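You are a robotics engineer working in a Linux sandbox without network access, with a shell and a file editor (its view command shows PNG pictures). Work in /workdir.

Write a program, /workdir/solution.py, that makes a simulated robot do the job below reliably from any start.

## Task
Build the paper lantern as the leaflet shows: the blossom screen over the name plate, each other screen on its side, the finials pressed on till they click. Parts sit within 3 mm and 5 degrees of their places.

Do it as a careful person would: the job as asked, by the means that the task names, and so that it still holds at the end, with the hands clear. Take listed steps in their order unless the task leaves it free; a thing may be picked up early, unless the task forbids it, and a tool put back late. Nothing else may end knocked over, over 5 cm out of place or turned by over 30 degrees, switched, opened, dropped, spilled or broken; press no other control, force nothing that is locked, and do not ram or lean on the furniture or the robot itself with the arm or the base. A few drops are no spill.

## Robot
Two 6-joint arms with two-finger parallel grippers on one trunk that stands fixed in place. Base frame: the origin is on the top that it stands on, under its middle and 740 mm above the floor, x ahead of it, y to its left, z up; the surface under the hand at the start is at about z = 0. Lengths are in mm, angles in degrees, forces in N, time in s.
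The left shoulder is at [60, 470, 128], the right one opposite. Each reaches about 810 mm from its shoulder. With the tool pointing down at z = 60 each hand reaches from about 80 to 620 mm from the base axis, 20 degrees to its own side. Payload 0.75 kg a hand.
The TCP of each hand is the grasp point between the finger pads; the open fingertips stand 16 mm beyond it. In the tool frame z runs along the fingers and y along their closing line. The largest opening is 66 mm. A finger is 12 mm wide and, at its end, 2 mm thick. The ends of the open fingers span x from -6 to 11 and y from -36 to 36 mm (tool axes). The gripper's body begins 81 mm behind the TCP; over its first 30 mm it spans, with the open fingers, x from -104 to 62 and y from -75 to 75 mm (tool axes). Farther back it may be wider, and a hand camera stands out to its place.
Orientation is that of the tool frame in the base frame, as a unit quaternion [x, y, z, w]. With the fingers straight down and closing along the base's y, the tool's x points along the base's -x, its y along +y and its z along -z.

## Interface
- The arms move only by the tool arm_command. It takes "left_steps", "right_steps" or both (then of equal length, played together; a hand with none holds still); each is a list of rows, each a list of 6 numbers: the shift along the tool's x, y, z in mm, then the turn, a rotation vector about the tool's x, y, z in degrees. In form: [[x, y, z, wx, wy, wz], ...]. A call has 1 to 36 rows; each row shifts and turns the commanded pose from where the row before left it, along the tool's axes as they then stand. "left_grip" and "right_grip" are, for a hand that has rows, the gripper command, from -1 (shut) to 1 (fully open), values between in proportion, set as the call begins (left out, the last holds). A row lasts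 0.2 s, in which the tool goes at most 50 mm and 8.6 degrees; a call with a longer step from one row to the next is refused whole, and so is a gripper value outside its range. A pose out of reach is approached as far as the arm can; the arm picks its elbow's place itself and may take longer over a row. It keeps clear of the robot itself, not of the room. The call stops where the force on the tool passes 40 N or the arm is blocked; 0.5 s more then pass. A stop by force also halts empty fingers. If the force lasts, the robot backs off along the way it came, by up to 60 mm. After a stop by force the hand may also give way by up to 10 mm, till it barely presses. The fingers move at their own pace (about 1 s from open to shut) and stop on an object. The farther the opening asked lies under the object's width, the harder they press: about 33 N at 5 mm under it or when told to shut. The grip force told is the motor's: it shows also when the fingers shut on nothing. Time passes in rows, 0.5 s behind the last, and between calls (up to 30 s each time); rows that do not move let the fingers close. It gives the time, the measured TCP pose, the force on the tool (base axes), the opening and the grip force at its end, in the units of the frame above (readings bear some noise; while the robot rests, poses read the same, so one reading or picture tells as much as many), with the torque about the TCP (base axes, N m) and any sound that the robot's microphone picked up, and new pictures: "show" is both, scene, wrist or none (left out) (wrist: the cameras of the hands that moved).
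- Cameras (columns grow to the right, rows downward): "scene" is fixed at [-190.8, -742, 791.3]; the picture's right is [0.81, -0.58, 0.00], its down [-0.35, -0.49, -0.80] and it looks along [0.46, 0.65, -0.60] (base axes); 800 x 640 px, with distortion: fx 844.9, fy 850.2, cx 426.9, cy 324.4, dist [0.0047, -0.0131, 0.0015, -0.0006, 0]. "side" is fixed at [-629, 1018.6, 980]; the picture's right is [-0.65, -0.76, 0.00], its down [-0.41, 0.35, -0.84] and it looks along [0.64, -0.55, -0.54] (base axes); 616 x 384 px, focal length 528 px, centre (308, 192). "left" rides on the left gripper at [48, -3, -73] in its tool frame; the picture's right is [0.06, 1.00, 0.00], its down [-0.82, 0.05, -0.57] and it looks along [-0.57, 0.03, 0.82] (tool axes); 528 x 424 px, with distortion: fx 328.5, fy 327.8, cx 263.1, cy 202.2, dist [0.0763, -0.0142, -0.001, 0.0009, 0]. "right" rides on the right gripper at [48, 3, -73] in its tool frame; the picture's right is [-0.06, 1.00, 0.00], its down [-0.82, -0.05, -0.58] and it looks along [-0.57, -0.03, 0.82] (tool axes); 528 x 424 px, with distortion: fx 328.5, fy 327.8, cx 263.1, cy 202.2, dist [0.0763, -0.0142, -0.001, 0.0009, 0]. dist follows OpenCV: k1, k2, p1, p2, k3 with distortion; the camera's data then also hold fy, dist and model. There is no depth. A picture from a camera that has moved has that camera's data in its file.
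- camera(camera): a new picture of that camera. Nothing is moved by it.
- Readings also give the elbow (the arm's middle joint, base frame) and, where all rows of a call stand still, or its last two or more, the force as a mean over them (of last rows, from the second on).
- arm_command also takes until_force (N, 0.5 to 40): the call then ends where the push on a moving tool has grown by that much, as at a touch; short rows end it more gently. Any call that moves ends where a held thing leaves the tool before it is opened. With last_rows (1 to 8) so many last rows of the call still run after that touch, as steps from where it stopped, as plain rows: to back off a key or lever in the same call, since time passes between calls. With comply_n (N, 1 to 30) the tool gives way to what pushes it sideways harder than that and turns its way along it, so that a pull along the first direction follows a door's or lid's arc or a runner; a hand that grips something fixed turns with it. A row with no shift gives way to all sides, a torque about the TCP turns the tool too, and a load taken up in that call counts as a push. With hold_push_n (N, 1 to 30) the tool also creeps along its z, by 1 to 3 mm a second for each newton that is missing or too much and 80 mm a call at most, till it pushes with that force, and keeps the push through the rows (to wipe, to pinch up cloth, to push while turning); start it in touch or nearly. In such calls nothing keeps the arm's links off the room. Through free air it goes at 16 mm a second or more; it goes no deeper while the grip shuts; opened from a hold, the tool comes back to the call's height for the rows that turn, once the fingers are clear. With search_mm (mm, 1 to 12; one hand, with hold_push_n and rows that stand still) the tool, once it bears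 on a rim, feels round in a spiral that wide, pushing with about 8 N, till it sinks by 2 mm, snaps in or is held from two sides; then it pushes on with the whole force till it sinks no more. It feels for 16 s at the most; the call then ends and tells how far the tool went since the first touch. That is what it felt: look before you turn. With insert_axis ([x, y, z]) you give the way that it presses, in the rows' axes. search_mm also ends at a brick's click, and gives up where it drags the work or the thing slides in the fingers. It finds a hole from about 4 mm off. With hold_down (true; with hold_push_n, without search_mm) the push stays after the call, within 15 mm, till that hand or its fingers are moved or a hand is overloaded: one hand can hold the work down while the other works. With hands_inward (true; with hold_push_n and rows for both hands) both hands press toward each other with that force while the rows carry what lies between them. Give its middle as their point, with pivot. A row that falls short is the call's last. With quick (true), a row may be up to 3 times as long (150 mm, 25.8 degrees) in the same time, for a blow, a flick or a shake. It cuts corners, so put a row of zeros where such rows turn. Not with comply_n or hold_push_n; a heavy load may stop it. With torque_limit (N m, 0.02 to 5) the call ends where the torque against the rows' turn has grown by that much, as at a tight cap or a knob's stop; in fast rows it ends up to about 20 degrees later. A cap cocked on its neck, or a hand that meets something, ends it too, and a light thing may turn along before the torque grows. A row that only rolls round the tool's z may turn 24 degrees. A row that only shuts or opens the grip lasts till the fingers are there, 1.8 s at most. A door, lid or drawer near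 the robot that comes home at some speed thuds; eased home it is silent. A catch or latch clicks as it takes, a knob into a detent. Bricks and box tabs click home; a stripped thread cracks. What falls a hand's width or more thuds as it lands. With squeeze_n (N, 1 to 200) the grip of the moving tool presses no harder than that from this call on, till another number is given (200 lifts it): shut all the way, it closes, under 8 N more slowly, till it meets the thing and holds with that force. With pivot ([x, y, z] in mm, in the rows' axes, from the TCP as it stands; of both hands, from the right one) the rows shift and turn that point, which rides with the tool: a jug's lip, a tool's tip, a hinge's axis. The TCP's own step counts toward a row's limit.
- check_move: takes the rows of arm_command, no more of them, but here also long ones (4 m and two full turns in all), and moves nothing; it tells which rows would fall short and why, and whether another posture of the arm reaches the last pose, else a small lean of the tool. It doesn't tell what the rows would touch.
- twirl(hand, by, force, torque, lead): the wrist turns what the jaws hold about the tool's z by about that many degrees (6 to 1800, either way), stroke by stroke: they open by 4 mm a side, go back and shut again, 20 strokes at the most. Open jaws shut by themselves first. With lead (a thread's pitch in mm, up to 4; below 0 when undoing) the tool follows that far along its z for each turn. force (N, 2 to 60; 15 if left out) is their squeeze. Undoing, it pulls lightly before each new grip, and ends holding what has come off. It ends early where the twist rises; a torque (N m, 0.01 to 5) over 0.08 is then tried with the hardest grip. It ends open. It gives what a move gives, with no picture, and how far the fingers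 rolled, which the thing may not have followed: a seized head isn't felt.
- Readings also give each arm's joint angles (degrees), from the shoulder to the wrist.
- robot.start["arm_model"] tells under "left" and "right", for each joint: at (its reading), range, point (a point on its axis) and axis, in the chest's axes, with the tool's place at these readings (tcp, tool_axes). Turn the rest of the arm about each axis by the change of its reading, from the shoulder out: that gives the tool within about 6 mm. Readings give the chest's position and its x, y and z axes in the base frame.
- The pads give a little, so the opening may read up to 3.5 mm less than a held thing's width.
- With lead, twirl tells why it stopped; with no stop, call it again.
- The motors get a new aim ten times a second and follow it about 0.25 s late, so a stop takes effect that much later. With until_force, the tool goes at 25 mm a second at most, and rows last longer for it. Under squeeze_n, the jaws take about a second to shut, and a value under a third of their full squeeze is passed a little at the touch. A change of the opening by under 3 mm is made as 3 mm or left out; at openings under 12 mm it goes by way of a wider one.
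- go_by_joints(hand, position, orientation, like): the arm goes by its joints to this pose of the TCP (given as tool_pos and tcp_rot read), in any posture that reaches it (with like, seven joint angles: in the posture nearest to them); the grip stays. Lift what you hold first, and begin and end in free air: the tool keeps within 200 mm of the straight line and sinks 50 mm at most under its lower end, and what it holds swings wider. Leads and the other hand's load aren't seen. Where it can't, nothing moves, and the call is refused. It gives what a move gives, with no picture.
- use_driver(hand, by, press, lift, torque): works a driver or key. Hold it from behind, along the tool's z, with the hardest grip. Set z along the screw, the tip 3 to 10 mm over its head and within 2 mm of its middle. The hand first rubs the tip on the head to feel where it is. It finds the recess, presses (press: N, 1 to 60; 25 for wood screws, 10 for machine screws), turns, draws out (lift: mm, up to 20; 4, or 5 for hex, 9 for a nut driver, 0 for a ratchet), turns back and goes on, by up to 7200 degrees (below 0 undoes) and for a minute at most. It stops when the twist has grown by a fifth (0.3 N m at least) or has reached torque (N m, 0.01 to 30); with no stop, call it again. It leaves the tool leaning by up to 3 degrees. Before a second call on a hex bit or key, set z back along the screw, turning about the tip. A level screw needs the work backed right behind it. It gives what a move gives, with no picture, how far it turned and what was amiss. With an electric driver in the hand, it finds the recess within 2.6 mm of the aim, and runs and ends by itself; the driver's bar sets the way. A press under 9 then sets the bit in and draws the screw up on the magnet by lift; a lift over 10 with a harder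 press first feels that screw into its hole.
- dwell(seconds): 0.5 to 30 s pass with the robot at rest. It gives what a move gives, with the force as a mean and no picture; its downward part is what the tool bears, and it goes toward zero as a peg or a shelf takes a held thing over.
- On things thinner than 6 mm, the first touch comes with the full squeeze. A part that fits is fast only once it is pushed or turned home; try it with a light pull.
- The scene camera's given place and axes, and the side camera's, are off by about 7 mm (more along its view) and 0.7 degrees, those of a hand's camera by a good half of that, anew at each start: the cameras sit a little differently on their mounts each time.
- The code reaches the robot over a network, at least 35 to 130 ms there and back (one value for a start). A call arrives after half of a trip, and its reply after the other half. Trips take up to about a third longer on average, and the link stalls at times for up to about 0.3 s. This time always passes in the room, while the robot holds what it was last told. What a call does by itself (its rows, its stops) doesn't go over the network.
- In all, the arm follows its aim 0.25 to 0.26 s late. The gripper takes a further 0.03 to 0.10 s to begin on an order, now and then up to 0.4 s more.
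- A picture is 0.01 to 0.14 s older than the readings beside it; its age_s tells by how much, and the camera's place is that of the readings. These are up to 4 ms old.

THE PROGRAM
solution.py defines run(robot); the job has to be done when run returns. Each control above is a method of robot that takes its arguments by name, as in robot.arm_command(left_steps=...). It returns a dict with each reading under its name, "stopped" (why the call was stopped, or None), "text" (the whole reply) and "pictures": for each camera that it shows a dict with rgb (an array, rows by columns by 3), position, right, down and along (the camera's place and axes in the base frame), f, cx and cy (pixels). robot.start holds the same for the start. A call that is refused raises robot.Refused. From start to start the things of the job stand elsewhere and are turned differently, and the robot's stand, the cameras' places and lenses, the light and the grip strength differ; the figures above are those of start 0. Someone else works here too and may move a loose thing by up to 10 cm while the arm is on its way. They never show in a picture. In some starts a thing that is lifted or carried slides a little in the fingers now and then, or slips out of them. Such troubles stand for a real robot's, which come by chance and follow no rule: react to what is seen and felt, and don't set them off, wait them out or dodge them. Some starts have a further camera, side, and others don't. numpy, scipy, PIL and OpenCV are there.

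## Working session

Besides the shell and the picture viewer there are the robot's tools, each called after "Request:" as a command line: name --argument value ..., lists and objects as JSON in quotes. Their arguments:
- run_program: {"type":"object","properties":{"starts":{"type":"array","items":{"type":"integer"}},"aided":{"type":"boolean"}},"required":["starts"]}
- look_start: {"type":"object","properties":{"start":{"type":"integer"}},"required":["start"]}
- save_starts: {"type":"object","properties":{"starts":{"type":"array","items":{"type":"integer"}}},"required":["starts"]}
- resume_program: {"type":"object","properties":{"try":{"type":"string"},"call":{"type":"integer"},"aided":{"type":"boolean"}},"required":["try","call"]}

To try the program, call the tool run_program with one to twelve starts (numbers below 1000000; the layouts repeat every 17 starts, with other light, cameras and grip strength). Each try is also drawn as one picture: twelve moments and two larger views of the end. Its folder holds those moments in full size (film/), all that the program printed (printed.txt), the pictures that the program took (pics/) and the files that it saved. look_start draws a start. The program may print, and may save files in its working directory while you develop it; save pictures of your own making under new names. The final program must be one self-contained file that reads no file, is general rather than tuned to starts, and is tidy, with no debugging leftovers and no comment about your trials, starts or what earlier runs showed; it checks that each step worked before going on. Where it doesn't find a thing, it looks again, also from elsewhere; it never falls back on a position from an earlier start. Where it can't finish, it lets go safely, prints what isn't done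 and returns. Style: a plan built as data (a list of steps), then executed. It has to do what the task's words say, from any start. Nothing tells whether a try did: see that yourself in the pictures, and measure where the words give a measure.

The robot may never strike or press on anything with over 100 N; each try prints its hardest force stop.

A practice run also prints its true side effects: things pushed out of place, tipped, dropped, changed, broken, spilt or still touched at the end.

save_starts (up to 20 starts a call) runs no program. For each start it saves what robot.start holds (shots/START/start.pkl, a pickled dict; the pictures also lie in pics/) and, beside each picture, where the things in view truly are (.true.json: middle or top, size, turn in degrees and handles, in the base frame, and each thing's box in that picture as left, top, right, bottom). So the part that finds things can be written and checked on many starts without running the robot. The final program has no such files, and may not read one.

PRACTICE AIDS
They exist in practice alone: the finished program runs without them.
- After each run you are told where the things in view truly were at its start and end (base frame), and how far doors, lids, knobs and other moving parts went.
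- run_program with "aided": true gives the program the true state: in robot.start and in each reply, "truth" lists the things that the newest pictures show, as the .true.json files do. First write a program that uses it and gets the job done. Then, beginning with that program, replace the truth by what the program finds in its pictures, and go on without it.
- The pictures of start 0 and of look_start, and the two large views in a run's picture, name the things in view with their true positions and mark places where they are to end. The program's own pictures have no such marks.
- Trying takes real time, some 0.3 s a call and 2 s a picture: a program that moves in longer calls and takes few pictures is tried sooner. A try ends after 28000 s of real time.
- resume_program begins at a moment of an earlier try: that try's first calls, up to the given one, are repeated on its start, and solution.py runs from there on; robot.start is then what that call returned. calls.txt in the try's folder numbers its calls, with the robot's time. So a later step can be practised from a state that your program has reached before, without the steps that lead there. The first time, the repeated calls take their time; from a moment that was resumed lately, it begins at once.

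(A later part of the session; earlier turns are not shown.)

View /workdir/tmp/a.png

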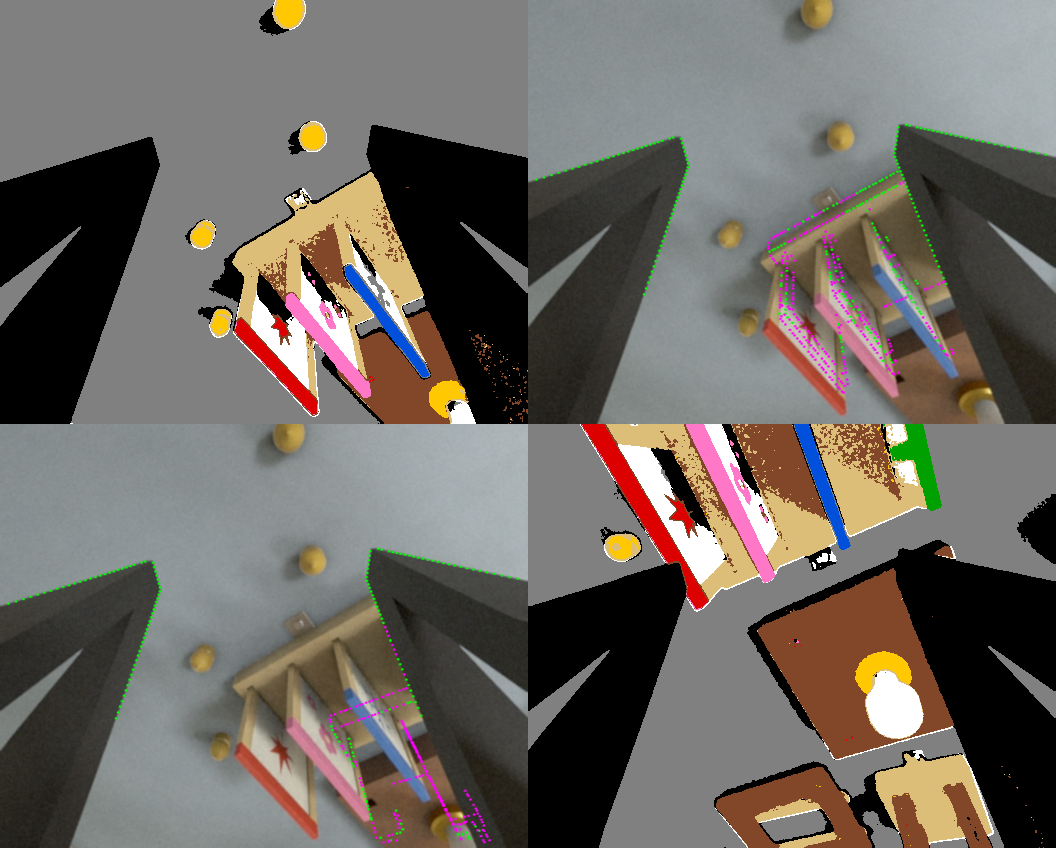

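```bash
cd /workdir && wc -l src/*.py && cat src/a_geom.py src/b_parts.py
```

```text
  168 src/a_geom.py
   88 src/b_parts.py
  329 src/c_vision.py
  257 src/d_arm.py
  109 src/e_find.py
  262 src/f_bench.py
  353 src/g_build.py
   62 src/h_plan.py
 1628 total
import itertools
from collections import namedtuple

import cv2
import numpy as np
from scipy.optimize import lsq_linear
from scipy.spatial import ConvexHull
from scipy.spatial.distance import cdist
from scipy.spatial.transform import Rotation

# ---------------------------------------------------------------- poses (4 x 4, mm)

X, Y, Z = np.eye(3)
FINGERS_DOWN = np.diag([-1.0, 1.0, -1.0])


def pose(place=(0, 0, 0), axes=None):
    T = np.eye(4)
    T[:3, 3] = place
    if axes is not None:
        T[:3, :3] = axes
    return T


def shift(x=0.0, y=0.0, z=0.0):
    return pose((x, y, z))


def turn(axis, degrees):
    return pose(axes=cv2.Rodrigues(np.radians(degrees) * np.asarray(axis, float))[0])


def square_up(place, x, y, z):
    """A pose from axes that are only nearly at right angles."""
    return pose(place, Rotation.from_matrix(np.transpose([x, y, z])).as_matrix())


def inverse(T):
    return pose(-T[:3, :3].T @ T[:3, 3], T[:3, :3].T)


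def apply(T, points):
    return np.asarray(points, float) @ T[:3, :3].T + T[:3, 3]


def step_pose(step):
    """The pose made by a shift (mm) and a rotation vector (degrees)."""
    return pose(step[:3], cv2.Rodrigues(np.radians(np.asarray(step[3:], float)))[0])


def step_between(A, B):
    """The step, in A's axes, that leads from A to B."""
    D = inverse(A) @ B
    return np.r_[D[:3, 3], np.degrees(Rotation.from_matrix(D[:3, :3]).as_rotvec())]


def up(T, height):
    return shift(z=height) @ T


def heading(T):
    return np.degrees(np.arctan2(T[1, 0], T[0, 0]))


def lean(T):
    return np.degrees(np.arccos(np.clip(T[2, 2], -1, 1)))


def wrap(degrees, period=360):
    return (degrees + period / 2) % period - period / 2


def length(v):
    return float(np.linalg.norm(v))


def unit(v):
    return np.asarray(v, float) / length(v)


# ---------------------------------------------------------------- shapes

def tone(rgb):
    """Log brightness and two log colour ratios: their steps do not depend on light or colour cast."""
    r, g, b = np.moveaxis(np.log(np.asarray(rgb, np.float32) + 6), -1, 0)
    return np.stack([(r + g + b) / 3, r - g, b - g], -1)


TONE_AGAINST_TABLE = {
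    "table": (0, 0, 0), "black": (-1.0, 0.07, -0.05), "white": (0.45, 0.09, -0.11),
    "walnut": (-0.45, 0.44, -0.38), "pine": (0.17, 0.23, -0.40), "gold": (-0.15, 0.32, -0.95),
    "pink": (0.1, 0.68, 0.2), "green": (-0.45, -0.5, -0.62), "red": (-0.6, 1.1, -0.32), "blue": (-0.3, -0.33, 0.43),
}
MATERIALS = list(TONE_AGAINST_TABLE)
TONES = np.array(list(TONE_AGAINST_TABLE.values()), np.float32)


class Solid:
    """A convex piece of one material."""

    def __init__(self, points, material, traced=True):
        self.hull = ConvexHull(np.asarray(points, float))
        self.corners = self.hull.points[self.hull.vertices]
        self.planes = np.unique(np.round(self.hull.equations, 5) + 0.0, axis=0)
        self.material = MATERIALS.index(material)
        self.traced = traced

    def distance(self, points):
        """How far points lie outside, at the least; below zero inside."""
        return (points @ self.planes[:, :3].T + self.planes[:, 3]).max(1)

    def edge_samples(self, spacing):
        """Rows of point, tangent, the two faces' normals, length stood for, a rank for thinning and material."""
        hull = self.hull
        for face, others in enumerate(hull.neighbors):
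            for k, other in enumerate(others):
                n1, n2 = hull.equations[face, :3], hull.equations[other, :3]
                if other < face or n1 @ n2 > 0.9999:
                    continue
                a, b = hull.points[np.delete(hull.simplices[face], k)]
                size = length(b - a)
                count = int(size / spacing + 0.77) or 1
                for i in range(count):
                    point, rank = a + (b - a) * (i + 0.5) / count, (0.618034 * (i + face)) % 1
                    yield np.r_[point, (b - a) / size, n1, n2, size / count, rank, self.material]


class Shape:
    """A union of solids, with points along the edges that a camera can see."""

    def __init__(self, solids):
        self.solids = solids
        kept = []
        for solid in (s for s in solids if s.traced):
            rows = np.array(list(solid.edge_samples(1.5)))
            points, across = rows[:, :3], 0.1 * (rows[:, 6:9] - rows[:, 9:12])
            for other in solids:
                if other is not solid and other.material == solid.material:
                    rows[np.minimum(other.distance(points + across), other.distance(points - across)) < 0, 12] = 0
            kept.append(rows[rows[:, 12] > 0])
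        self.edges = np.vstack(kept) if kept else np.zeros((0, 15))
        self.corners = np.vstack([s.corners for s in solids])
        self.middle = (self.corners.min(0) + self.corners.max(0)) / 2


def box(xs, ys, zs, material, traced=True):
    return Solid(list(itertools.product(xs, ys, zs)), material, traced)


def about(middle, size):
    return middle - size / 2, middle + size / 2


def slab(xs, ys, zs, holes, material):
    """A box with upright rectangular holes (x range, y range), as a list of boxes."""
    cuts = sorted({*xs, *(x for hole in holes for x in hole[0])})
    boxes = []
    for x0, x1 in zip(cuts, cuts[1:]):
        gaps = sorted(y for hx, hy in holes if hx[0] < (x0 + x1) / 2 < hx[1] for y in hy)
        stops = [ys[0], *gaps, ys[1]]
        boxes += [box((x0, x1), (y0, y1), zs, material) for y0, y1 in zip(stops[::2], stops[1::2]) if y1 > y0]
    return boxes


def turned(profile, material, traced=True, sides=20):
    """A convex solid of revolution about z from (radius, height) pairs."""
    angles = np.arange(sides) * 2 * np.pi / sides
    return Solid([(r * np.cos(a), r * np.sin(a), z) for r, z in profile for a in angles], material, traced)


# ---------------------------------------------------------------- the kit; each part's origin is under its middle

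CORNERS = [(62, 62), (-62, 62), (-62, -62), (62, -62)]
BASE_TOP, TENON, POST_BODY, POST_TOP = 33.3, 15.0, 126.0, 149.0
SCREEN_WIDTH, SCREEN_HEIGHT, SCREEN_FRAME, SCREEN_RAIL = 113.0, 107.8, 12.0, 22.0
CROWN_TOP, CROWN_BAR, FINIAL_BALL = 12.0, 64.6, 16.2
RACK_HOLES = [shift(x, y, 6) for x in (-30, 30) for y in (-27.5, 27.5)]
RACK_SLOTS = [shift(x, 0, 5) @ turn(Z, 90) for x in (-75, -25, 25, 75)]


def ball(radius, height, latitudes):
    return [(radius * np.cos(a), height + radius * np.sin(a)) for a in np.radians(latitudes)]


def square_holes(middles, size):
    return [(about(x, size), about(y, size)) for x, y in middles]


def screen_shape(colour):
    outer, thick, top = SCREEN_WIDTH / 2, about(0, 6), SCREEN_HEIGHT
    inner, under = outer - SCREEN_FRAME, top - SCREEN_FRAME
    return Shape([
        box((-outer, outer), thick, (under, top), colour),
        box((-outer, -inner), thick, (SCREEN_RAIL, under), "pine"),
        box((inner, outer), thick, (SCREEN_RAIL, under), "pine"),
        Solid([*itertools.product((2 - outer, outer - 2), (-1, 1), [0]),
               *itertools.product((-outer, outer), thick, (2, SCREEN_RAIL))], "pine"),
        box((-inner, inner), about(0, 1), (SCREEN_RAIL, under), "white", traced=False),
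    ])


def finger_shape(side):
    """A finger's wedge, from the inner face of its pad; only the crisp edges near its tip are traced."""
    tip = itertools.product((-2.6, 7.4), (0, 1.7 * side), [16])
    root = itertools.product((-22.7, 18.7), (5.7 * side, 26.7 * side), [-40])
    shape = Shape([Solid([*tip, *root], "black")])
    normals = shape.edges[:, 6:12].reshape(-1, 2, 3)
    rounded = ((normals @ X).max(1) > 0.8) & ((normals @ Y * -side).max(1) > 0.8)
    shape.edges = shape.edges[(shape.edges[:, 2] > -25) & ~rounded]
    return shape


GROOVE = (5, 10), about(0, 6.8)
SCREENS = ("blue", "red", "pink", "green")
SHAPES = {
    "base": Shape([
        *slab((-88, 88), (-88, 88), (0, BASE_TOP), square_holes(CORNERS, 12.5), "walnut"),
        box((-30, 30), (-85.4, -73.2), (BASE_TOP - 1, BASE_TOP + 0.3), "gold"),
        turned([(23.8, BASE_TOP), (23.8, BASE_TOP + 10.9)], "gold"),
        turned([(10, BASE_TOP), (10, BASE_TOP + 30), (18, BASE_TOP + 45)], "white", traced=False),
        turned(ball(19, 89, range(-40, 90, 25)), "white", traced=False),
    ]),
    "post": Shape([
        *slab((-10, 10), (-10, 10), (TENON, POST_BODY), [GROOVE, GROOVE[::-1]], "walnut"),
        Solid([*itertools.product((-4, 4), (-4, 4), [0]), *itertools.product((-6, 6), (-6, 6), (3, TENON))], "pine"),
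        turned([(4, POST_BODY), (4, POST_TOP - 3), (2, POST_TOP)], "pine"),
    ]),
    "post rack": Shape([box((-52, 52), (-55, 55), (0, 21.5), "pine")]),
    "screen rack": Shape(slab((-90, 90), (-68, 68), (0, 25),
                              [(about(slot[0, 3], 8.3), about(0, 116.3)) for slot in RACK_SLOTS], "pine")),
    "crown": Shape(slab((-79, 79), (-79, 79), (0, CROWN_TOP),
                        square_holes(CORNERS, 9.8) + square_holes([(0, 0)], 100.4), "walnut")),
    "finial": Shape([
        turned([(11, 0), (11, 9), (9.4, 11)], "gold"),
        turned(ball(11.4, FINIAL_BALL, (-36, -14, 6, 28, 52)) + [(2, 28.5)], "gold"),
        turned([(2, 28), (0.8, 32)], "gold", sides=8),
    ]),
    "trunk": Shape([turned([(45, 0), (45, 45), (25, 110)], "table", traced=False)]),
    **{colour: screen_shape(colour) for colour in SCREENS},
}

UPRIGHT = np.eye(4)
RESTS = {                               # how each thing can lie on a level top
    "base": [UPRIGHT], "screen rack": [UPRIGHT], "post rack": [UPRIGHT], "crown": [shift(z=10), UPRIGHT],
    "finial": [UPRIGHT, shift(-14, 0, 11.3) @ turn(Y, 90)],
    "post": [shift(-70, 0, 10) @ turn(Y, 90)],
    **dict.fromkeys(SCREENS, [shift(0, 54, 3) @ turn(X, 90)]),
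}

# What shows how a thing is turned: lines whose tone differs, in a given way, from that on either side of them.
Mark = namedtuple("Mark", "start end aside tone")
MARKS = {
    "base": [Mark((-10, -79, BASE_TOP), (10, -79, BASE_TOP), 46 * X, (0.45, -0.2, -0.85))],
    "post": [Mark(start, end, 6.7 * aside, -X) for out, aside in ((X, Y), (Y, X)) for start, end in (
        (6.5 * out + POST_BODY * Z, 8.5 * out + POST_BODY * Z), (10 * out + 50 * Z, 10 * out + 120 * Z))],
}
```

```bash
cd /workdir && cat src/c_vision.py src/e_find.py
```

```text
# ---------------------------------------------------------------- what is known of the room

class Node:
    """A frame that hangs on another one (or on the table), perhaps with a shape."""

    def __init__(self, name, index, shape):
        self.name, self.shape = name, shape
        self.span = slice(6 * index, 6 * index + 6)
        self.parent, self.local, self.found = None, np.eye(4), True

    @property
    def pose(self):
        return self.local if self.parent is None else self.parent.pose @ self.local

    @property
    def place(self):
        return self.pose[:3, 3]

    @property
    def middle(self):
        return apply(self.pose, self.shape.middle)

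    @property
    def known(self):
        return all(node.found for node in self.line())

    def line(self):
        return [self] + (self.parent.line() if self.parent else [])


class World:
    """A tree of frames with the joint uncertainty of their local poses (mm and degrees)."""

    def __init__(self):
        self.nodes, self.doubt = [], np.zeros((0, 0))

    def add(self, name, parent, local, spread, shape=None):
        node = Node(name, len(self.nodes), shape)
        self.nodes.append(node)
        self.doubt = np.pad(self.doubt, (0, 6))
        self.hang(node, parent, local, spread)
        return node

    def shown(self):
        """The nodes that pictures can be expected to show, with their numbers."""
        return [(number, node) for number, node in enumerate(self.nodes) if node.shape and node.known]

    def hang(self, node, parent, local, spread=0.0):
        node.parent, node.local = parent, local
        self.doubt[node.span, :] = self.doubt[:, node.span] = 0
        self.loosen(node, spread)

    def loosen(self, node, spread, frame=np.eye(4)):
        """Add to a node's uncertainty; spread is given in a frame that rides on the node."""
        R = frame[:3, :3]
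        root = np.block([[R, np.radians(np.cross(frame[:3, 3], R.T).T)], [0 * R, R]]) * spread
        self.doubt[node.span, node.span] += root @ root.T

    def slide(self, node, spread):
        """Add uncertainty that is given in the room's axes, about the node's middle."""
        self.loosen(node, spread, pose(node.shape.middle, node.pose[:3, :3].T))

    def spin(self, node, T):
        """Turn a node about its own origin, its uncertainty with it."""
        R = np.kron(np.eye(2), T[:3, :3])
        node.local = node.local @ T
        self.doubt[node.span, :] = R.T @ self.doubt[node.span, :]
        self.doubt[:, node.span] = self.doubt[:, node.span] @ R

    def fade(self, node, rest, keep):
        """Let a node's pose decay towards rest, and its uncertainty with it."""
        node.local = rest @ step_pose(keep * step_between(rest, node.local))
        self.doubt[node.span, :] *= keep
        self.doubt[:, node.span] *= keep

    def sensitivity(self, node, seen_from, points, directions):
        """How points of node move along directions, as seen from another node, with every local pose."""
        J = np.zeros((len(points), len(self.doubt)))
        for sign, chain in ((1, node.line()), (-1, seen_from.line() if seen_from else [])):
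            for link in chain:
                T = link.pose
                moment = np.radians(np.cross(points - T[:3, 3], directions))
                J[:, link.span] += sign * np.hstack([directions @ T[:3, :3], moment @ T[:3, :3]])
        return J

    def tie(self, node, camera, spread):
        """Take in that node's middle lies where camera now has it, to within spread across the line of sight."""
        across = np.linalg.svd([node.middle - camera.place])[2][1:]
        J = self.sensitivity(node, camera, np.tile(node.middle, (2, 1)), across)
        shared = self.doubt @ J.T
        self.doubt = self.doubt - shared @ np.linalg.solve(J @ shared + spread ** 2 * np.eye(2), shared.T)

    def save(self):
        return [(n.parent, n.local, n.found) for n in self.nodes], self.doubt.copy()

    def restore(self, saved):
        for node, state in zip(self.nodes, saved[0]):
            node.parent, node.local, node.found = state
        self.doubt = saved[1].copy()


# ---------------------------------------------------------------- pictures

class View:
    """A picture and the node of the camera that took it."""

    def __init__(self, picture, camera):
        self.camera = camera
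        self.rgb = cv2.GaussianBlur(np.asarray(picture["rgb"], np.float32), (0, 0), 0.6)
        self.focal = np.array([picture["f"], picture.get("fy", picture["f"])], float)
        self.centre = np.array([picture["cx"], picture["cy"]], float)
        self.dist = np.asarray(picture.get("dist", np.zeros(5)), float)
        self.size = np.array(self.rgb.shape[1::-1])

    def pixels(self, flat):
        """Pixels of points given as x / z, y / z in the camera's axes."""
        k1, k2, p1, p2, k3 = self.dist
        x, y = np.moveaxis(np.clip(flat, -1.4, 1.4), -1, 0)
        r2 = x * x + y * y
        gain = 1 + r2 * (k1 + r2 * (k2 + r2 * k3))
        bent = [x * gain + 2 * p1 * x * y + p2 * (r2 + 2 * x * x), y * gain + p1 * (r2 + 2 * y * y) + 2 * p2 * x * y]
        return np.stack(bent, -1) * self.focal + self.centre

    def rays(self, pixels):
        """The directions, in the room's axes, in which these pixels look."""
        flat = (pixels - self.centre) / self.focal
        for _ in range(4):
            flat = flat + (pixels - self.pixels(flat)) / self.focal
        return np.c_[flat, np.ones(len(flat))] @ self.camera.pose[:3, :3].T

    def flatten(self, points):
        seen = apply(inverse(self.camera.pose), points)
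        return seen[..., :2] / np.maximum(seen[..., 2:], 1e-3), seen[..., 2]

    def inside(self, pixels, margin=3):
        return ((pixels > margin) & (pixels < self.size - 1 - margin)).all(-1)

    def shaded(self, pixels):
        """Whether the robot's own black parts fill the picture at these pixels."""
        u, v = np.round(pixels).astype(int).T
        tones = tone(self.rgb[v, u])
        return (tones[:, 0] < 4.45) & (np.abs(tones[:, 1:]).max(1) < 0.2)

    def read(self, pixels):
        u, v = np.moveaxis(pixels.astype(np.float32), -1, 0)
        return cv2.remap(self.rgb, u, v, cv2.INTER_CUBIC, borderMode=cv2.BORDER_REPLICATE)


Hits = namedtuple("Hits", "depth normal material")


def cast(world, camera, flat):
    """What the camera's rays meet first."""
    C = camera.pose
    rays = np.c_[flat, np.ones(len(flat))]
    depth = C[2, 3] / np.maximum(-rays @ C[2, :3], 1e-3)
    hits = Hits(depth, np.tile(Z, (len(flat), 1)), np.zeros(len(flat), int))
    for _, node in world.shown():
        T = node.pose
        to_camera = inverse(C) @ T
        eye = inverse(to_camera)[:3, 3]
        for solid in node.shape.solids:
            corners = apply(to_camera, solid.corners)
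            if corners[:, 2].max() < 1:
                continue
            which = np.arange(len(flat))
            if corners[:, 2].min() > 1:
                outline = corners[:, :2] / corners[:, 2:]
                low, high = outline.min(0), outline.max(0)
                which = which[(flat[:, 0] > low[0]) & (flat[:, 0] < high[0])
                              & (flat[:, 1] > low[1]) & (flat[:, 1] < high[1])]
            if not len(which):
                continue
            normals = solid.planes[:, :3]
            rate = rays[which] @ (to_camera[:3, :3] @ normals.T) + 1e-12
            reach = -(normals @ eye + solid.planes[:, 3]) / rate
            entries = np.where(rate < 0, reach, -np.inf)
            entry = entries.max(1)
            met = (entry < np.where(rate > 0, reach, np.inf).min(1)) & (entry > 0) & (entry < depth[which])
            which = which[met]
            depth[which] = entry[met]
            hits.normal[which] = normals[entries[met].argmax(1)] @ T[:3, :3].T
            hits.material[which] = solid.material
    return hits


Edges = namedtuple("Edges", "owner point pixel normal step J")
EDGE_SPACING = 4.0      # pixels between the points at which an edge is looked for
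EDGE_NOISE = 1.4        # pixels; wider than one point's scatter, as neighbours share their errors


def expected_edges(world, view):
    """Points of the edges that the view should show, with the colour step across each."""
    C = view.camera.pose
    focal = view.focal.mean()
    found = []
    for number, node in world.shown():
        T, rows = node.pose, node.shape.edges
        sight = apply(inverse(T), C[:3, 3]) - rows[:, :3]
        front1, front2 = (sight * rows[:, 6:9]).sum(1) > 0, (sight * rows[:, 9:12]).sum(1) > 0
        sharp = (rows[:, 6:9] * rows[:, 9:12]).sum(1) < 0.5
        rows = rows[(front1 != front2) | (front1 & sharp)]
        points = apply(T, rows[:, :3])
        flat, depth = view.flatten(points)
        along = view.flatten(points + 0.1 * rows[:, 3:6] @ T[:3, :3].T)[0] - flat
        rate = np.linalg.norm(along, axis=1) + 1e-12
        keep = (depth > 10) & view.inside(view.pixels(flat), 5)
        keep &= rows[:, 13] < 10 * rate * focal * rows[:, 12] / EDGE_SPACING
        across = np.c_[-along[:, 1], along[:, 0]] / rate[:, None]
        found.append(np.c_[np.full(len(rows), number), points, flat, depth, across][keep])
    found = np.vstack(found)
    found = found[cast(world, view.camera, found[:, 4:6]).depth > found[:, 6] - 0.4]
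    probes = found[:, 4:6] + np.array([-2.6, -0.25, 0.25, 2.6])[:, None, None] * found[:, 7:9] / focal
    hits = cast(world, view.camera, probes.reshape(-1, 2))
    normal, material = hits.normal.reshape(4, -1, 3), hits.material.reshape(4, -1)
    depth = hits.depth.reshape(4, -1)
    alike = (material[:-1] == material[1:]) & ((normal[:-1] * normal[1:]).sum(2) > [[0.3], [0.9], [0.3]])
    keep = alike[0] & alike[2] & (~alike[1] | (np.abs(depth[1] - depth[2]) > 8))
    look = TONES[material] + np.multiply.outer(0.45 * normal[..., 2], X)
    owner, points, flat, depth, across = np.split(found[keep], [1, 4, 6, 7], axis=1)
    owner = owner[:, 0].astype(int)
    pixel = view.pixels(flat)
    normal = (view.pixels(flat + 1e-4 * across) - pixel) / 1e-4
    gain = np.linalg.norm(normal, axis=1, keepdims=True)
    pull = (np.c_[across, -(across * flat).sum(1)] * gain / depth) @ C[:3, :3].T
    J = np.zeros((len(owner), len(world.doubt)))
    for number in np.unique(owner):
        mine = owner == number
        J[mine] = world.sensitivity(world.nodes[number], view.camera, points[mine], pull[mine])
    return Edges(owner, points, pixel, normal / gain, (look[3] - look[0])[keep], J)


def find_edges(view, edges, reach, most=5):
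    """For each expected point: the offsets (pixels) of the picture's edges across it, and how well they suit."""
    if not len(edges.owner):
        return np.zeros((0, most)), np.zeros((0, most))
    half = int(max(reach.max(), most)) + 3
    offsets = np.arange(-half, half + 0.1, 0.5)
    line = edges.pixel[:, None] + offsets[:, None] * edges.normal[:, None]
    side = 1.5 * edges.normal[:, None, ::-1] * [1, -1]
    strips = [view.read(line + k * side) for k in (-1, 0, 1)]
    strip = np.maximum(sum(strips) / 3, 0)
    slope = np.linalg.norm(strip[:, 6:-4] - strip[:, 4:-6], axis=2)
    sideways = np.linalg.norm(strips[2] - strips[0], axis=2)[:, 5:-5] / 3
    tones = tone(strip)
    seen = (tones[:, 10:] + tones[:, 9:-1] - tones[:, 1:-9] - tones[:, :-10]) / 2
    miss = seen - edges.step[:, None]
    deeper = np.abs(seen[..., 0]) * (seen[..., 0] * edges.step[:, :1] > 0)
    light = 0.5 + 0.3 * np.abs(edges.step[:, :1]) + 0.6 * deeper
    colour = 0.12 + 0.35 * np.linalg.norm(edges.step[:, 1:], axis=1, keepdims=True) + 0.2 * deeper
    suits = np.exp(-0.5 * ((miss[..., 0] / light) ** 2 + (miss[..., 1:] ** 2).sum(2) / colour ** 2))
    grain = 1.2 + 2 * np.percentile(slope, 30)
    score = (0.06 + 0.94 * suits) * (1 - np.exp(-(slope / grain / 1.5) ** 2)) / (1 + (1.5 * sideways / (slope + 0.1)) ** 4)
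    offsets = offsets[5:-5]
    left, right = np.roll(slope, 1, 1), np.roll(slope, -1, 1)
    peak = (slope > left) & (slope >= right) & (np.abs(offsets) < reach[:, None]) & view.inside(line[:, 5:-5])
    peak[:, [0, -1]] = False
    exact = offsets + 0.25 * (left - right) / np.minimum(left + right - 2 * slope, -1e-6)
    best = np.argsort(-score * peak, 1)[:, :most]
    return np.take_along_axis(exact * peak, best, 1), np.take_along_axis(score * peak, best, 1)


def settle(A, offsets, scores, state, doubt, rounds):
    """Pull the state to the edges while the tolerance contracts; gives state, uncertainty and merit."""
    for _ in range(rounds):
        tolerance = (0.45 + ((A @ doubt) * A).sum(1))[:, None]
        miss = offsets - (A @ state)[:, None]
        share = scores * np.exp(-0.5 * miss ** 2 / tolerance)
        share /= share.sum(1, keepdims=True) + 0.1
        weight = share.sum(1) / (EDGE_NOISE ** 2 + 2 * tolerance[:, 0] - 0.9)
        aim = (share * offsets).sum(1) / (share.sum(1) + 1e-12)
        after = np.linalg.inv(np.eye(len(state)) + (A.T * weight) @ A)
        state = after @ (A.T @ (weight * aim))
        doubt = 0.5 * (doubt + after)
    miss = offsets - (A @ state)[:, None]
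    merit = np.log(0.1 + (scores * np.exp(-0.5 * miss ** 2)).sum(1)).sum() / 4 - 0.5 * state @ state
    return state, after, merit


def fit(world, views, passes=3, starts=4):
    """Update the world from pictures."""
    values, vectors = np.linalg.eigh(world.doubt)
    root = vectors[:, values > 1e-7] * np.sqrt(values[values > 1e-7])
    before = [node.local for node in world.nodes]
    state, doubt = np.zeros(root.shape[1]), np.eye(root.shape[1])
    dice = np.random.default_rng(0)
    for turn_number in range(passes):
        parts = []
        for view in views:
            edges = expected_edges(world, view)
            A = edges.J @ root
            reach = np.clip(3 + 3 * np.sqrt(((A @ doubt) * A).sum(1)), 4, 45)
            parts.append((A, *find_edges(view, edges, reach)))
        A, offsets, scores = (np.concatenate(column) for column in zip(*parts))
        offsets = offsets + (A @ state)[:, None]
        tries = [(state, doubt), (state, doubt / 16)]
        if turn_number == 0:
            tries += [(dice.normal(size=len(state)) * 0.8, doubt / 3) for _ in range(starts)]
        state, after, _ = max((settle(A, offsets, scores, *start, 14) for start in tries), key=lambda t: t[2])
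        doubt = 0.98 * after + 0.02 * doubt
        change = root @ state
        for node, local in zip(world.nodes, before):
            node.local = local @ step_pose(change[node.span])
    world.doubt = root @ after @ root.T


class Support(namedtuple("Support", "expected share")):
    """How many edge points of a thing the pictures should show, and what share of them they do."""

    @property
    def evidence(self):
        return self.expected * (2 * self.share - 1)


def support(world, views):
    """The Support that the views give to each node."""
    owners, met = [], []
    for view in views:
        edges = expected_edges(world, view)
        offsets, scores = find_edges(view, edges, np.full(len(edges.owner), 4.0))
        found = ((np.abs(offsets) < 1.2) & (scores > 0.15)).any(1)
        counts = found | ~view.shaded(edges.pixel)
        owners.append(edges.owner[counts])
        met.append(found[counts])
    owners, met = np.concatenate(owners), np.concatenate(met)
    return {node: Support(int((owners == n).sum()), met[owners == n].sum() / max((owners == n).sum(), 1))
            for n, node in enumerate(world.nodes)}


# ---------------------------------------------------------------- finding things by their colours

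TABLE, HIDDEN = MATERIALS.index("table"), MATERIALS.index("black")
WORKSPACE = np.array([(-40, -480), (600, 480)])         # corners of the part of the table that is searched
SIGHT = 480.0                                           # things farther off are too small to be told for sure


def materials_in(view):
    """The material that each pixel looks like; the robot's black parts count as HIDDEN."""
    tones = tone(view.rgb)
    plain = (np.abs(tones[..., 1:]).max(2) < 0.2) & (tones[..., 0] > np.median(tones[..., 0]) - 0.3)
    tones -= np.median(tones[plain] if plain.any() else tones[0], 0)
    return np.square((tones[..., None, :] - TONES) * np.float32([0.2, 1, 1])).sum(3).argmin(2)


def unexplained(world, view):
    """The materials in a picture, HIDDEN where a known thing accounts for them."""
    labels = materials_in(view)
    covers = np.zeros((len(MATERIALS), *labels.shape), np.uint8)
    for _, node in world.shown():
        for solid in node.shape.solids:
            flat, depth = view.flatten(apply(node.pose, solid.corners))
            if depth.min() > 10:
                outline = cv2.convexHull(np.round(view.pixels(flat)).astype(np.int32))
                cv2.fillConvexPoly(covers[solid.material], outline, 1)
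                cv2.polylines(covers[solid.material], [outline], True, 1, 5)
    covers[TABLE] = 0
    return np.where(np.take_along_axis(covers, labels[None], 0)[0], HIDDEN, labels)


def template(world, thing, dice, count=200):
    """Points just inside the edges of a thing and of what stands on it, in its axes, and their materials."""
    points, materials = [], []
    for node in world.nodes:
        if thing in node.line():
            rows = node.shape.edges
            points.append(apply(inverse(thing.pose) @ node.pose, rows[:, :3] - 0.6 * (rows[:, 6:9] + rows[:, 9:12])))
            materials.append(rows[:, 14].astype(int))
    chosen = dice.integers(sum(map(len, points)), size=count)
    return np.vstack(points)[chosen], np.concatenate(materials)[chosen]


def likeness(view, labels, points, materials):
    """How well the colours bear out each set of points, from -1 to 1; what cannot be seen counts as nought."""
    flat, depth = view.flatten(points)
    pixels = view.pixels(flat)
    u, v = np.moveaxis(np.clip(np.round(pixels), 0, view.size - 1).astype(int), -1, 0)
    seen = np.where(view.inside(pixels, 0) & (depth > 10), labels[v, u], HIDDEN)
    return np.select([seen == materials, seen == HIDDEN, seen == TABLE], [1, 0, -1], -0.4).mean(-1)


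def ground(world, places):
    """The height of the table, or of the base or rack that covers it, at these places."""
    heights = np.zeros(len(places))
    for _, node in world.shown():
        if node.name in ("base", "post rack", "screen rack"):
            corner = node.shape.corners.max(0)[:2]
            covered = (np.abs((places - node.place[:2]) @ node.pose[:2, :2]) < corner).all(1)
            heights[covered] = node.shape.solids[0].corners[:, 2].max()
    return heights


def best_match(world, view, labels, points, materials, dice):
    """The likeness and pose with which a template, resting as given, suits the picture best."""
    def placed(guesses):
        x, y, yaw = guesses.T[:, :, None]
        cos, sin = np.cos(yaw), np.sin(yaw)
        return np.stack([x + cos * points[:, 0] - sin * points[:, 1], y + sin * points[:, 0] + cos * points[:, 1],
                         ground(world, guesses[:, :2])[:, None] + points[:, 2]], -1)

    main = np.bincount(materials).argmax()
    pixels = np.argwhere(labels == main)[:, ::-1]
    rays, eye = view.rays(pixels), view.camera.place
    spots = eye[:2] + rays[:, :2] * eye[2] / np.maximum(-rays[:, 2:], 1e-3)
    near = np.hypot(np.linalg.norm(spots - eye[:2], axis=1), eye[2]) < SIGHT
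    rays = rays[near & ((spots > WORKSPACE[0]) & (spots < WORKSPACE[1])).all(1)]
    if len(rays) < 30:
        return -1.0, None
    rays, anchors = dice.choice(rays, 3000), dice.choice(points[materials == main], 3000)
    yaw = dice.uniform(0, 2 * np.pi, 3000)
    drop = eye[2] - anchors[:, 2] - dice.choice([0, 0, BASE_TOP], 3000)
    lever = (anchors[:, 0] + 1j * anchors[:, 1]) * np.exp(1j * yaw)
    guesses = np.c_[eye[:2] - rays[:, :2] * (drop / rays[:, 2])[:, None] - np.c_[lever.real, lever.imag], yaw]
    size = np.linalg.norm(points[:, :2], axis=1).max()
    for share in (0.15, 0.1, 0.06, 0.04, 0.02, 0.0):
        scores = likeness(view, labels, placed(guesses), materials)
        best = guesses[np.argsort(-scores)[:40]]
        guesses = np.vstack([best, np.repeat(best, 15, 0) + dice.normal(0, share, (600, 3)) * [size, size, 1.3]])
    place = np.r_[best[0, :2], ground(world, best[:1, :2])]
    return scores.max() * (length(place - eye) < SIGHT), pose(place) @ turn(Z, np.degrees(best[0, 2]))


def quarter_votes(world, view, thing):
    """How much the picture speaks for thing's marks being where they would be after 0 to 3 quarter turns."""
    marks = MARKS[thing.name]
    lines = [[np.linspace(mark.start, mark.end, 8) + side * mark.aside for side in (-1, 0, 1)] for mark in marks]
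    points = np.array([apply(thing.pose @ turn(Z, 90 * quarter), lines) for quarter in range(4)])
    flat, depth = view.flatten(points.reshape(-1, 3))
    pixels = view.pixels(flat)
    clear = view.inside(pixels) & (depth > 10) & (cast(world, view.camera, flat).depth > depth - 1.5)
    pixels, clear = pixels.reshape(4, len(marks), 3, 8, 2), clear.reshape(4, len(marks), 3, 8).all(2)
    clear &= np.linalg.norm(pixels[:, :, 0] - pixels[:, :, 2], axis=-1) > 8
    votes = np.zeros(4)
    for quarter, k in np.argwhere(clear.sum(2) > 3):
        left, middle, right = tone(np.maximum(view.read(pixels[quarter, k]), 0))[:, clear[quarter, k]] @ marks[k].tone
        votes[quarter] += np.clip(np.median(middle - np.maximum(left, right)), 0, 0.6) - 0.15
    return votes
```

```bash
cd /workdir && cat src/f_bench.py
```

```text
# ---------------------------------------------------------------- looking and getting about

FLAT = np.array([1.0, 1, 0, 0, 0, 0.6])                 # the ways a thing can move on the table
SLIDING = np.array([1.0, 0.1, 1, 0.3, 0.8, 0.2])        # the ways it can move between the pads
SEATED = np.array([0.5, 0.5, 0.5, 1, 1, 0.5])           # the ways it can move in its seat
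ELBOW_ROOM = 25.0                                       # what the arms keep between them
LOOKOUTS = [(180, -290), (220, -70), (220, 130), (320, 320), (400, -130),
            (100, -200), (400, 100), (130, 260), (340, -400)]

Stance = namedtuple("Stance", "swing tilt distance")    # of a camera towards what it looks at
FROM_ABOVE, FROM_THE_SIDE = Stance(0, -10, 310), Stance(0, 40, 230)


def hand_pose(place, yaw, tilt=0):
    """Fingers down at place, the camera looking towards yaw, the fingertips swung that way by tilt."""
    return pose(place) @ turn(Z, yaw) @ pose(axes=FINGERS_DOWN) @ turn(Y, -tilt)


def evidence(seen):
    return sum(backing.evidence for backing in seen.values())


class Bench:
    """The arms, what is known of the things on the table, and the ways of learning more."""

    def __init__(self, robot):
        self.world, self.things, self.dice = World(), [], np.random.default_rng(1)
        self.arms = self.left, self.right = [Arm(robot, self.world, side) for side in ("left", "right")]
        self.left.partner, self.right.partner = self.right, self.left
        self.base = self.add("base")
        screen_rack, post_rack = self.add("screen rack"), self.add("post rack")
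        for colour, slot in zip(SCREENS, RACK_SLOTS):
            self.add(colour, screen_rack, slot)
        for hole in RACK_HOLES:
            self.add("post", post_rack, hole)
        self.crown = self.add("crown")
        for _ in CORNERS:
            self.add("finial")
        self.trunk = self.world.add("trunk", None, UPRIGHT, FIXED, SHAPES["trunk"])
        self.views, self.seen, self.setbacks = [], {}, 0
        self.votes = {thing: np.zeros(4) for thing in self.named(*MARKS)}
        for arm in self.arms:
            fit(self.world, [View(robot.start["pictures"][arm.side], arm.camera)], starts=8)

    def add(self, name, rack=None, slot=UPRIGHT):
        thing = self.world.add(name, rack, slot, 0.6 * SEATED, SHAPES[name])
        thing.found = rack is not None
        self.things.append(thing)
        return thing

    def named(self, *names):
        return [thing for thing in self.things if thing.name in names]

    def standing(self):
        """The things that are known and that no hand holds."""
        return [t for t in (*self.things, self.trunk) if t.known and t not in (self.left.load, self.right.load)]

    def whim(self):
        """A little chance in a choice, so that a step that failed is tried in another way."""
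        return self.dice.exponential(self.setbacks)

    # ---- room to move

    def room(self, points, ignore=None):
        """How far points keep from the table and all that stands on it."""
        least = min(90.0, points[:, 2].min() + 4)
        for thing in self.standing():
            local, corners = apply(inverse(thing.pose), points), thing.shape.corners
            margin = max(least, 0)
            local = local[((local > corners.min(0) - margin) & (local < corners.max(0) + margin)).all(1)]
            if thing is not ignore and len(local):
                least = min(least, *(solid.distance(local).min() for solid in thing.shape.solids))
        return least

    def clearance(self, arm, angles):
        links, hand = arm.bulk(angles)
        return min(self.room(links) - LINK_RADIUS, self.room(hand))

    def apart(self, arm, way, others=None):
        """How far arm keeps from the other arm along a way."""
        other = arm.partner
        middles, radii = (np.concatenate(c) for c in zip(*map(other.balls, others or [other.angles])))
        return min((cdist(own, middles) - size[:, None] - radii).min() for own, size in map(arm.balls, way))

    def way_to(self, arm, target):
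        """Joint angles that lead over everything to target; a load is kept low where there is room."""
        highest = max(POST_TOP + 6, *(apply(t.pose, t.shape.corners)[:, 2].max() for t in self.standing()))
        for height in [45, 100] * bool(arm.load) + [highest + 22]:
            rise, across, fall = arm.route(target, height)
            if height > highest or all(self.clearance(arm, angles) > 22 for angles in across):
                return rise + across + fall

    def go(self, arm, target, gap=None):
        way = self.way_to(arm, target)
        if self.apart(arm, way) < ELBOW_ROOM:
            self.park(arm.partner)
        arm.travel(way, gap)

    def park(self, arm):
        """Draw an arm back to its own side of the table."""
        place = arm.shoulder + [230, -0.1 * arm.shoulder[1], 130]
        if length(arm.hand.place - place) > 40:
            arm.travel(self.way_to(arm, hand_pose(place, 0)))

    def watch(self, arm, point, stance, across=None, drop=0):
        """Bring arm's camera to where it sees point, as near to stance as there is room for.

        It looks square to the direction across if it can, and the other hand stays free to sink by drop.
        """
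        other = arm.partner
        others = other.line(other.angles, up(other.hand.pose, -drop), 40) if drop else []
        options = []
        for swing, tilt, distance in itertools.product(range(-80, 81, 20), range(-20, 51, 10), range(230, 391, 40)):
            T = hand_pose((0, 0, 0), arm.bearing(point) + swing, tilt)
            sight = (T @ turn(Y, -22))[:3, 2]
            T[:3, 3] = point - distance * sight - apply(T, arm.camera.local[:3, 3])
            cost = (np.abs(np.subtract(stance, (swing, tilt, distance))) / [30, 10, 30]).sum() + 0.3 * self.whim()
            cost += 6 * (self.room(point - np.outer(np.arange(40, 220, 8), sight)) <= 0)
            options.append((cost + (0 if across is None else 6 * abs(sight @ across)), T))
        for _, T in sorted(options, key=lambda option: option[0])[:150]:
            if self.room(apply(T, arm.outline())) > 30 and arm.strain(T) < 1:
                way = self.way_to(arm, T)
                if self.apart(arm, way) < ELBOW_ROOM and not other.load:
                    self.park(other)
                if min(self.apart(arm, way), self.apart(arm, way[-1:], others)) > ELBOW_ROOM:
                    arm.travel(way, None if arm.load else OPEN)
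                    return True
        return False

    # ---- following known things

    def allow_for(self, thing, scale):
        """Allow for how a thing may have moved since the last look."""
        if thing in (self.left.load, self.right.load):
            self.world.loosen(thing, 0.7 * scale * SLIDING, inverse(thing.local))
        elif thing.parent is not None:
            self.world.loosen(thing, 0.07 * scale * SEATED)
        elif "rack" not in thing.name:
            self.world.slide(thing, 0.3 * scale * FLAT)

    def lose(self, thing):
        self.world.hang(thing, None, thing.pose)
        thing.found = False
        if thing in self.votes:
            self.votes[thing] = np.zeros(4)

    def look(self, *arms):
        """Take pictures and bring the world up to date; what is no longer in its place is looked for in them."""
        world, known = self.world, [thing for thing in self.things if thing.known]
        self.views = [arm.view() for arm in arms]
        for thing in known:
            self.allow_for(thing, 1)
        before = world.save()
        fit(world, self.views, starts=6)
        self.seen = support(world, self.views)
        doubtful = [thing for thing in known if self.seen[thing].evidence < -3]
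        if doubtful:
            first, seen = world.save(), self.seen
            world.restore(before)
            for arm in arms:
                arm.slacken(2)
            for thing in doubtful:
                self.allow_for(thing, 8)
            fit(world, self.views, starts=14)
            self.seen = support(world, self.views)
            if evidence(self.seen) < evidence(seen) + 16:
                world.restore(first)
                self.seen = seen
        gone = [thing for thing in doubtful if thing.parent is None and "rack" not in thing.name
                and self.seen[thing].evidence < -len(thing.shape.edges) ** 0.5 / 4 and self.seen[thing].share < 0.2]
        for thing in gone:
            self.lose(thing)
        if gone:
            self.detect()
        self.read_marks()

    def read_marks(self):
        """Turn the base and the posts by the quarters that their marks have shown so far."""
        for thing, votes in self.votes.items():
            if thing.known and self.seen[thing].expected > 20 and self.seen[thing].share > 0.45:
                votes += sum(quarter_votes(self.world, view, thing) for view in self.views)
                self.world.spin(thing, turn(Z, 90 * votes.argmax()))
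                votes[:] = np.roll(votes, -votes.argmax())

    # ---- finding things

    def recognise(self, thing, view, labels):
        """Match a thing by its colours, and take it as found if its edges bear the match out."""
        world = self.world
        points, materials = template(world, thing, self.dice)
        before, best = world.save(), None
        for rank, rest in enumerate(RESTS[thing.name]):
            score, place = best_match(world, view, labels, apply(rest, points), materials, self.dice)
            for quarter in (0, 90)[:(score > 0.25) * (1 + (thing.name == "post rack"))]:
                world.hang(thing, None, place @ rest @ turn(Z, quarter))
                world.slide(thing, (30, 30, 0, 0, 0, 5))
                world.tie(thing, view.camera, 2.5)
                thing.found = True
                fit(world, self.views, starts=10)
                seen = support(world, self.views)
                merit = evidence({n: s for n, s in seen.items() if thing in n.line()}) * (1 - 0.1 * rank)
                if seen[thing].expected > 12 and seen[thing].share > 0.65 and (best is None or merit > best[0]):
                    best = merit, world.save(), seen
                world.restore(before)
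        if best:
            world.restore(best[1])
            self.seen = best[2]
        return thing.found

    def detect(self):
        """Look through the newest pictures for all that is missing, the large things first."""
        for view in self.views:
            labels, absent = None, set()
            for thing in self.things:
                if not thing.found and thing.name not in absent:
                    labels = unexplained(self.world, view) if labels is None else labels
                    if self.recognise(thing, view, labels):
                        labels = None
                    else:
                        absent.add(thing.name)

    def look_at(self, point, stance):
        """Look at a point with whichever arm can."""
        for arm in sorted(self.arms, key=lambda arm: length(arm.shoulder - point)):
            if self.watch(arm, point, stance):
                self.look(arm)
                self.detect()
                return True
        return False

    def search(self, things, spots, swings=(0, 60, -60)):
        """Look at one spot after another, and again from other sides, till the things are found."""
        for swing, spot in itertools.product(swings, spots):
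            if all(thing.known for thing in things):
                break
            self.look_at(np.r_[spot, 0.0], FROM_ABOVE._replace(swing=swing))

    def orient(self, things):
        """Look at things from several sides till it is plain how each is turned."""
        for swing in (30, -30, 70, -70, 0):
            self.look_at(np.mean([thing.middle for thing in things], 0), Stance(swing, 0, 270))
            if all(self.votes[thing][0] - self.votes[thing][1:].max() > 0.8 for thing in things):
                return
        raise Trouble(f"cannot see which way the {things[0].name} is turned")

    def sort_screens(self):
        """Tell by their colours which screen stands in which slot of the rack."""
        screens, (rack,) = self.named(*SCREENS), self.named("screen rack")
        rail = np.linspace((-50, 0, SCREEN_HEIGHT - 3), (50, 0, SCREEN_HEIGHT - 3), 40)
        rails = np.array([apply(rack.pose @ slot, rail) for slot in RACK_SLOTS])
        for swing in (0, 40, -40):
            if not self.look_at(rack.place + 100 * Z, FROM_ABOVE._replace(swing=swing, distance=270)):
                continue
            view, labels = self.views[0], materials_in(self.views[0])
            scores = np.array([likeness(view, labels, rails, MATERIALS.index(screen.name)) for screen in screens])
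            if scores.max(1).min() > 0.3 and len(set(scores.argmax(1))) == len(screens):
                for screen, slot in zip(screens, scores.argmax(1)):
                    self.world.hang(screen, rack, RACK_SLOTS[slot], 0.6 * SEATED)
                return
        raise Trouble("cannot tell the screens apart")
```

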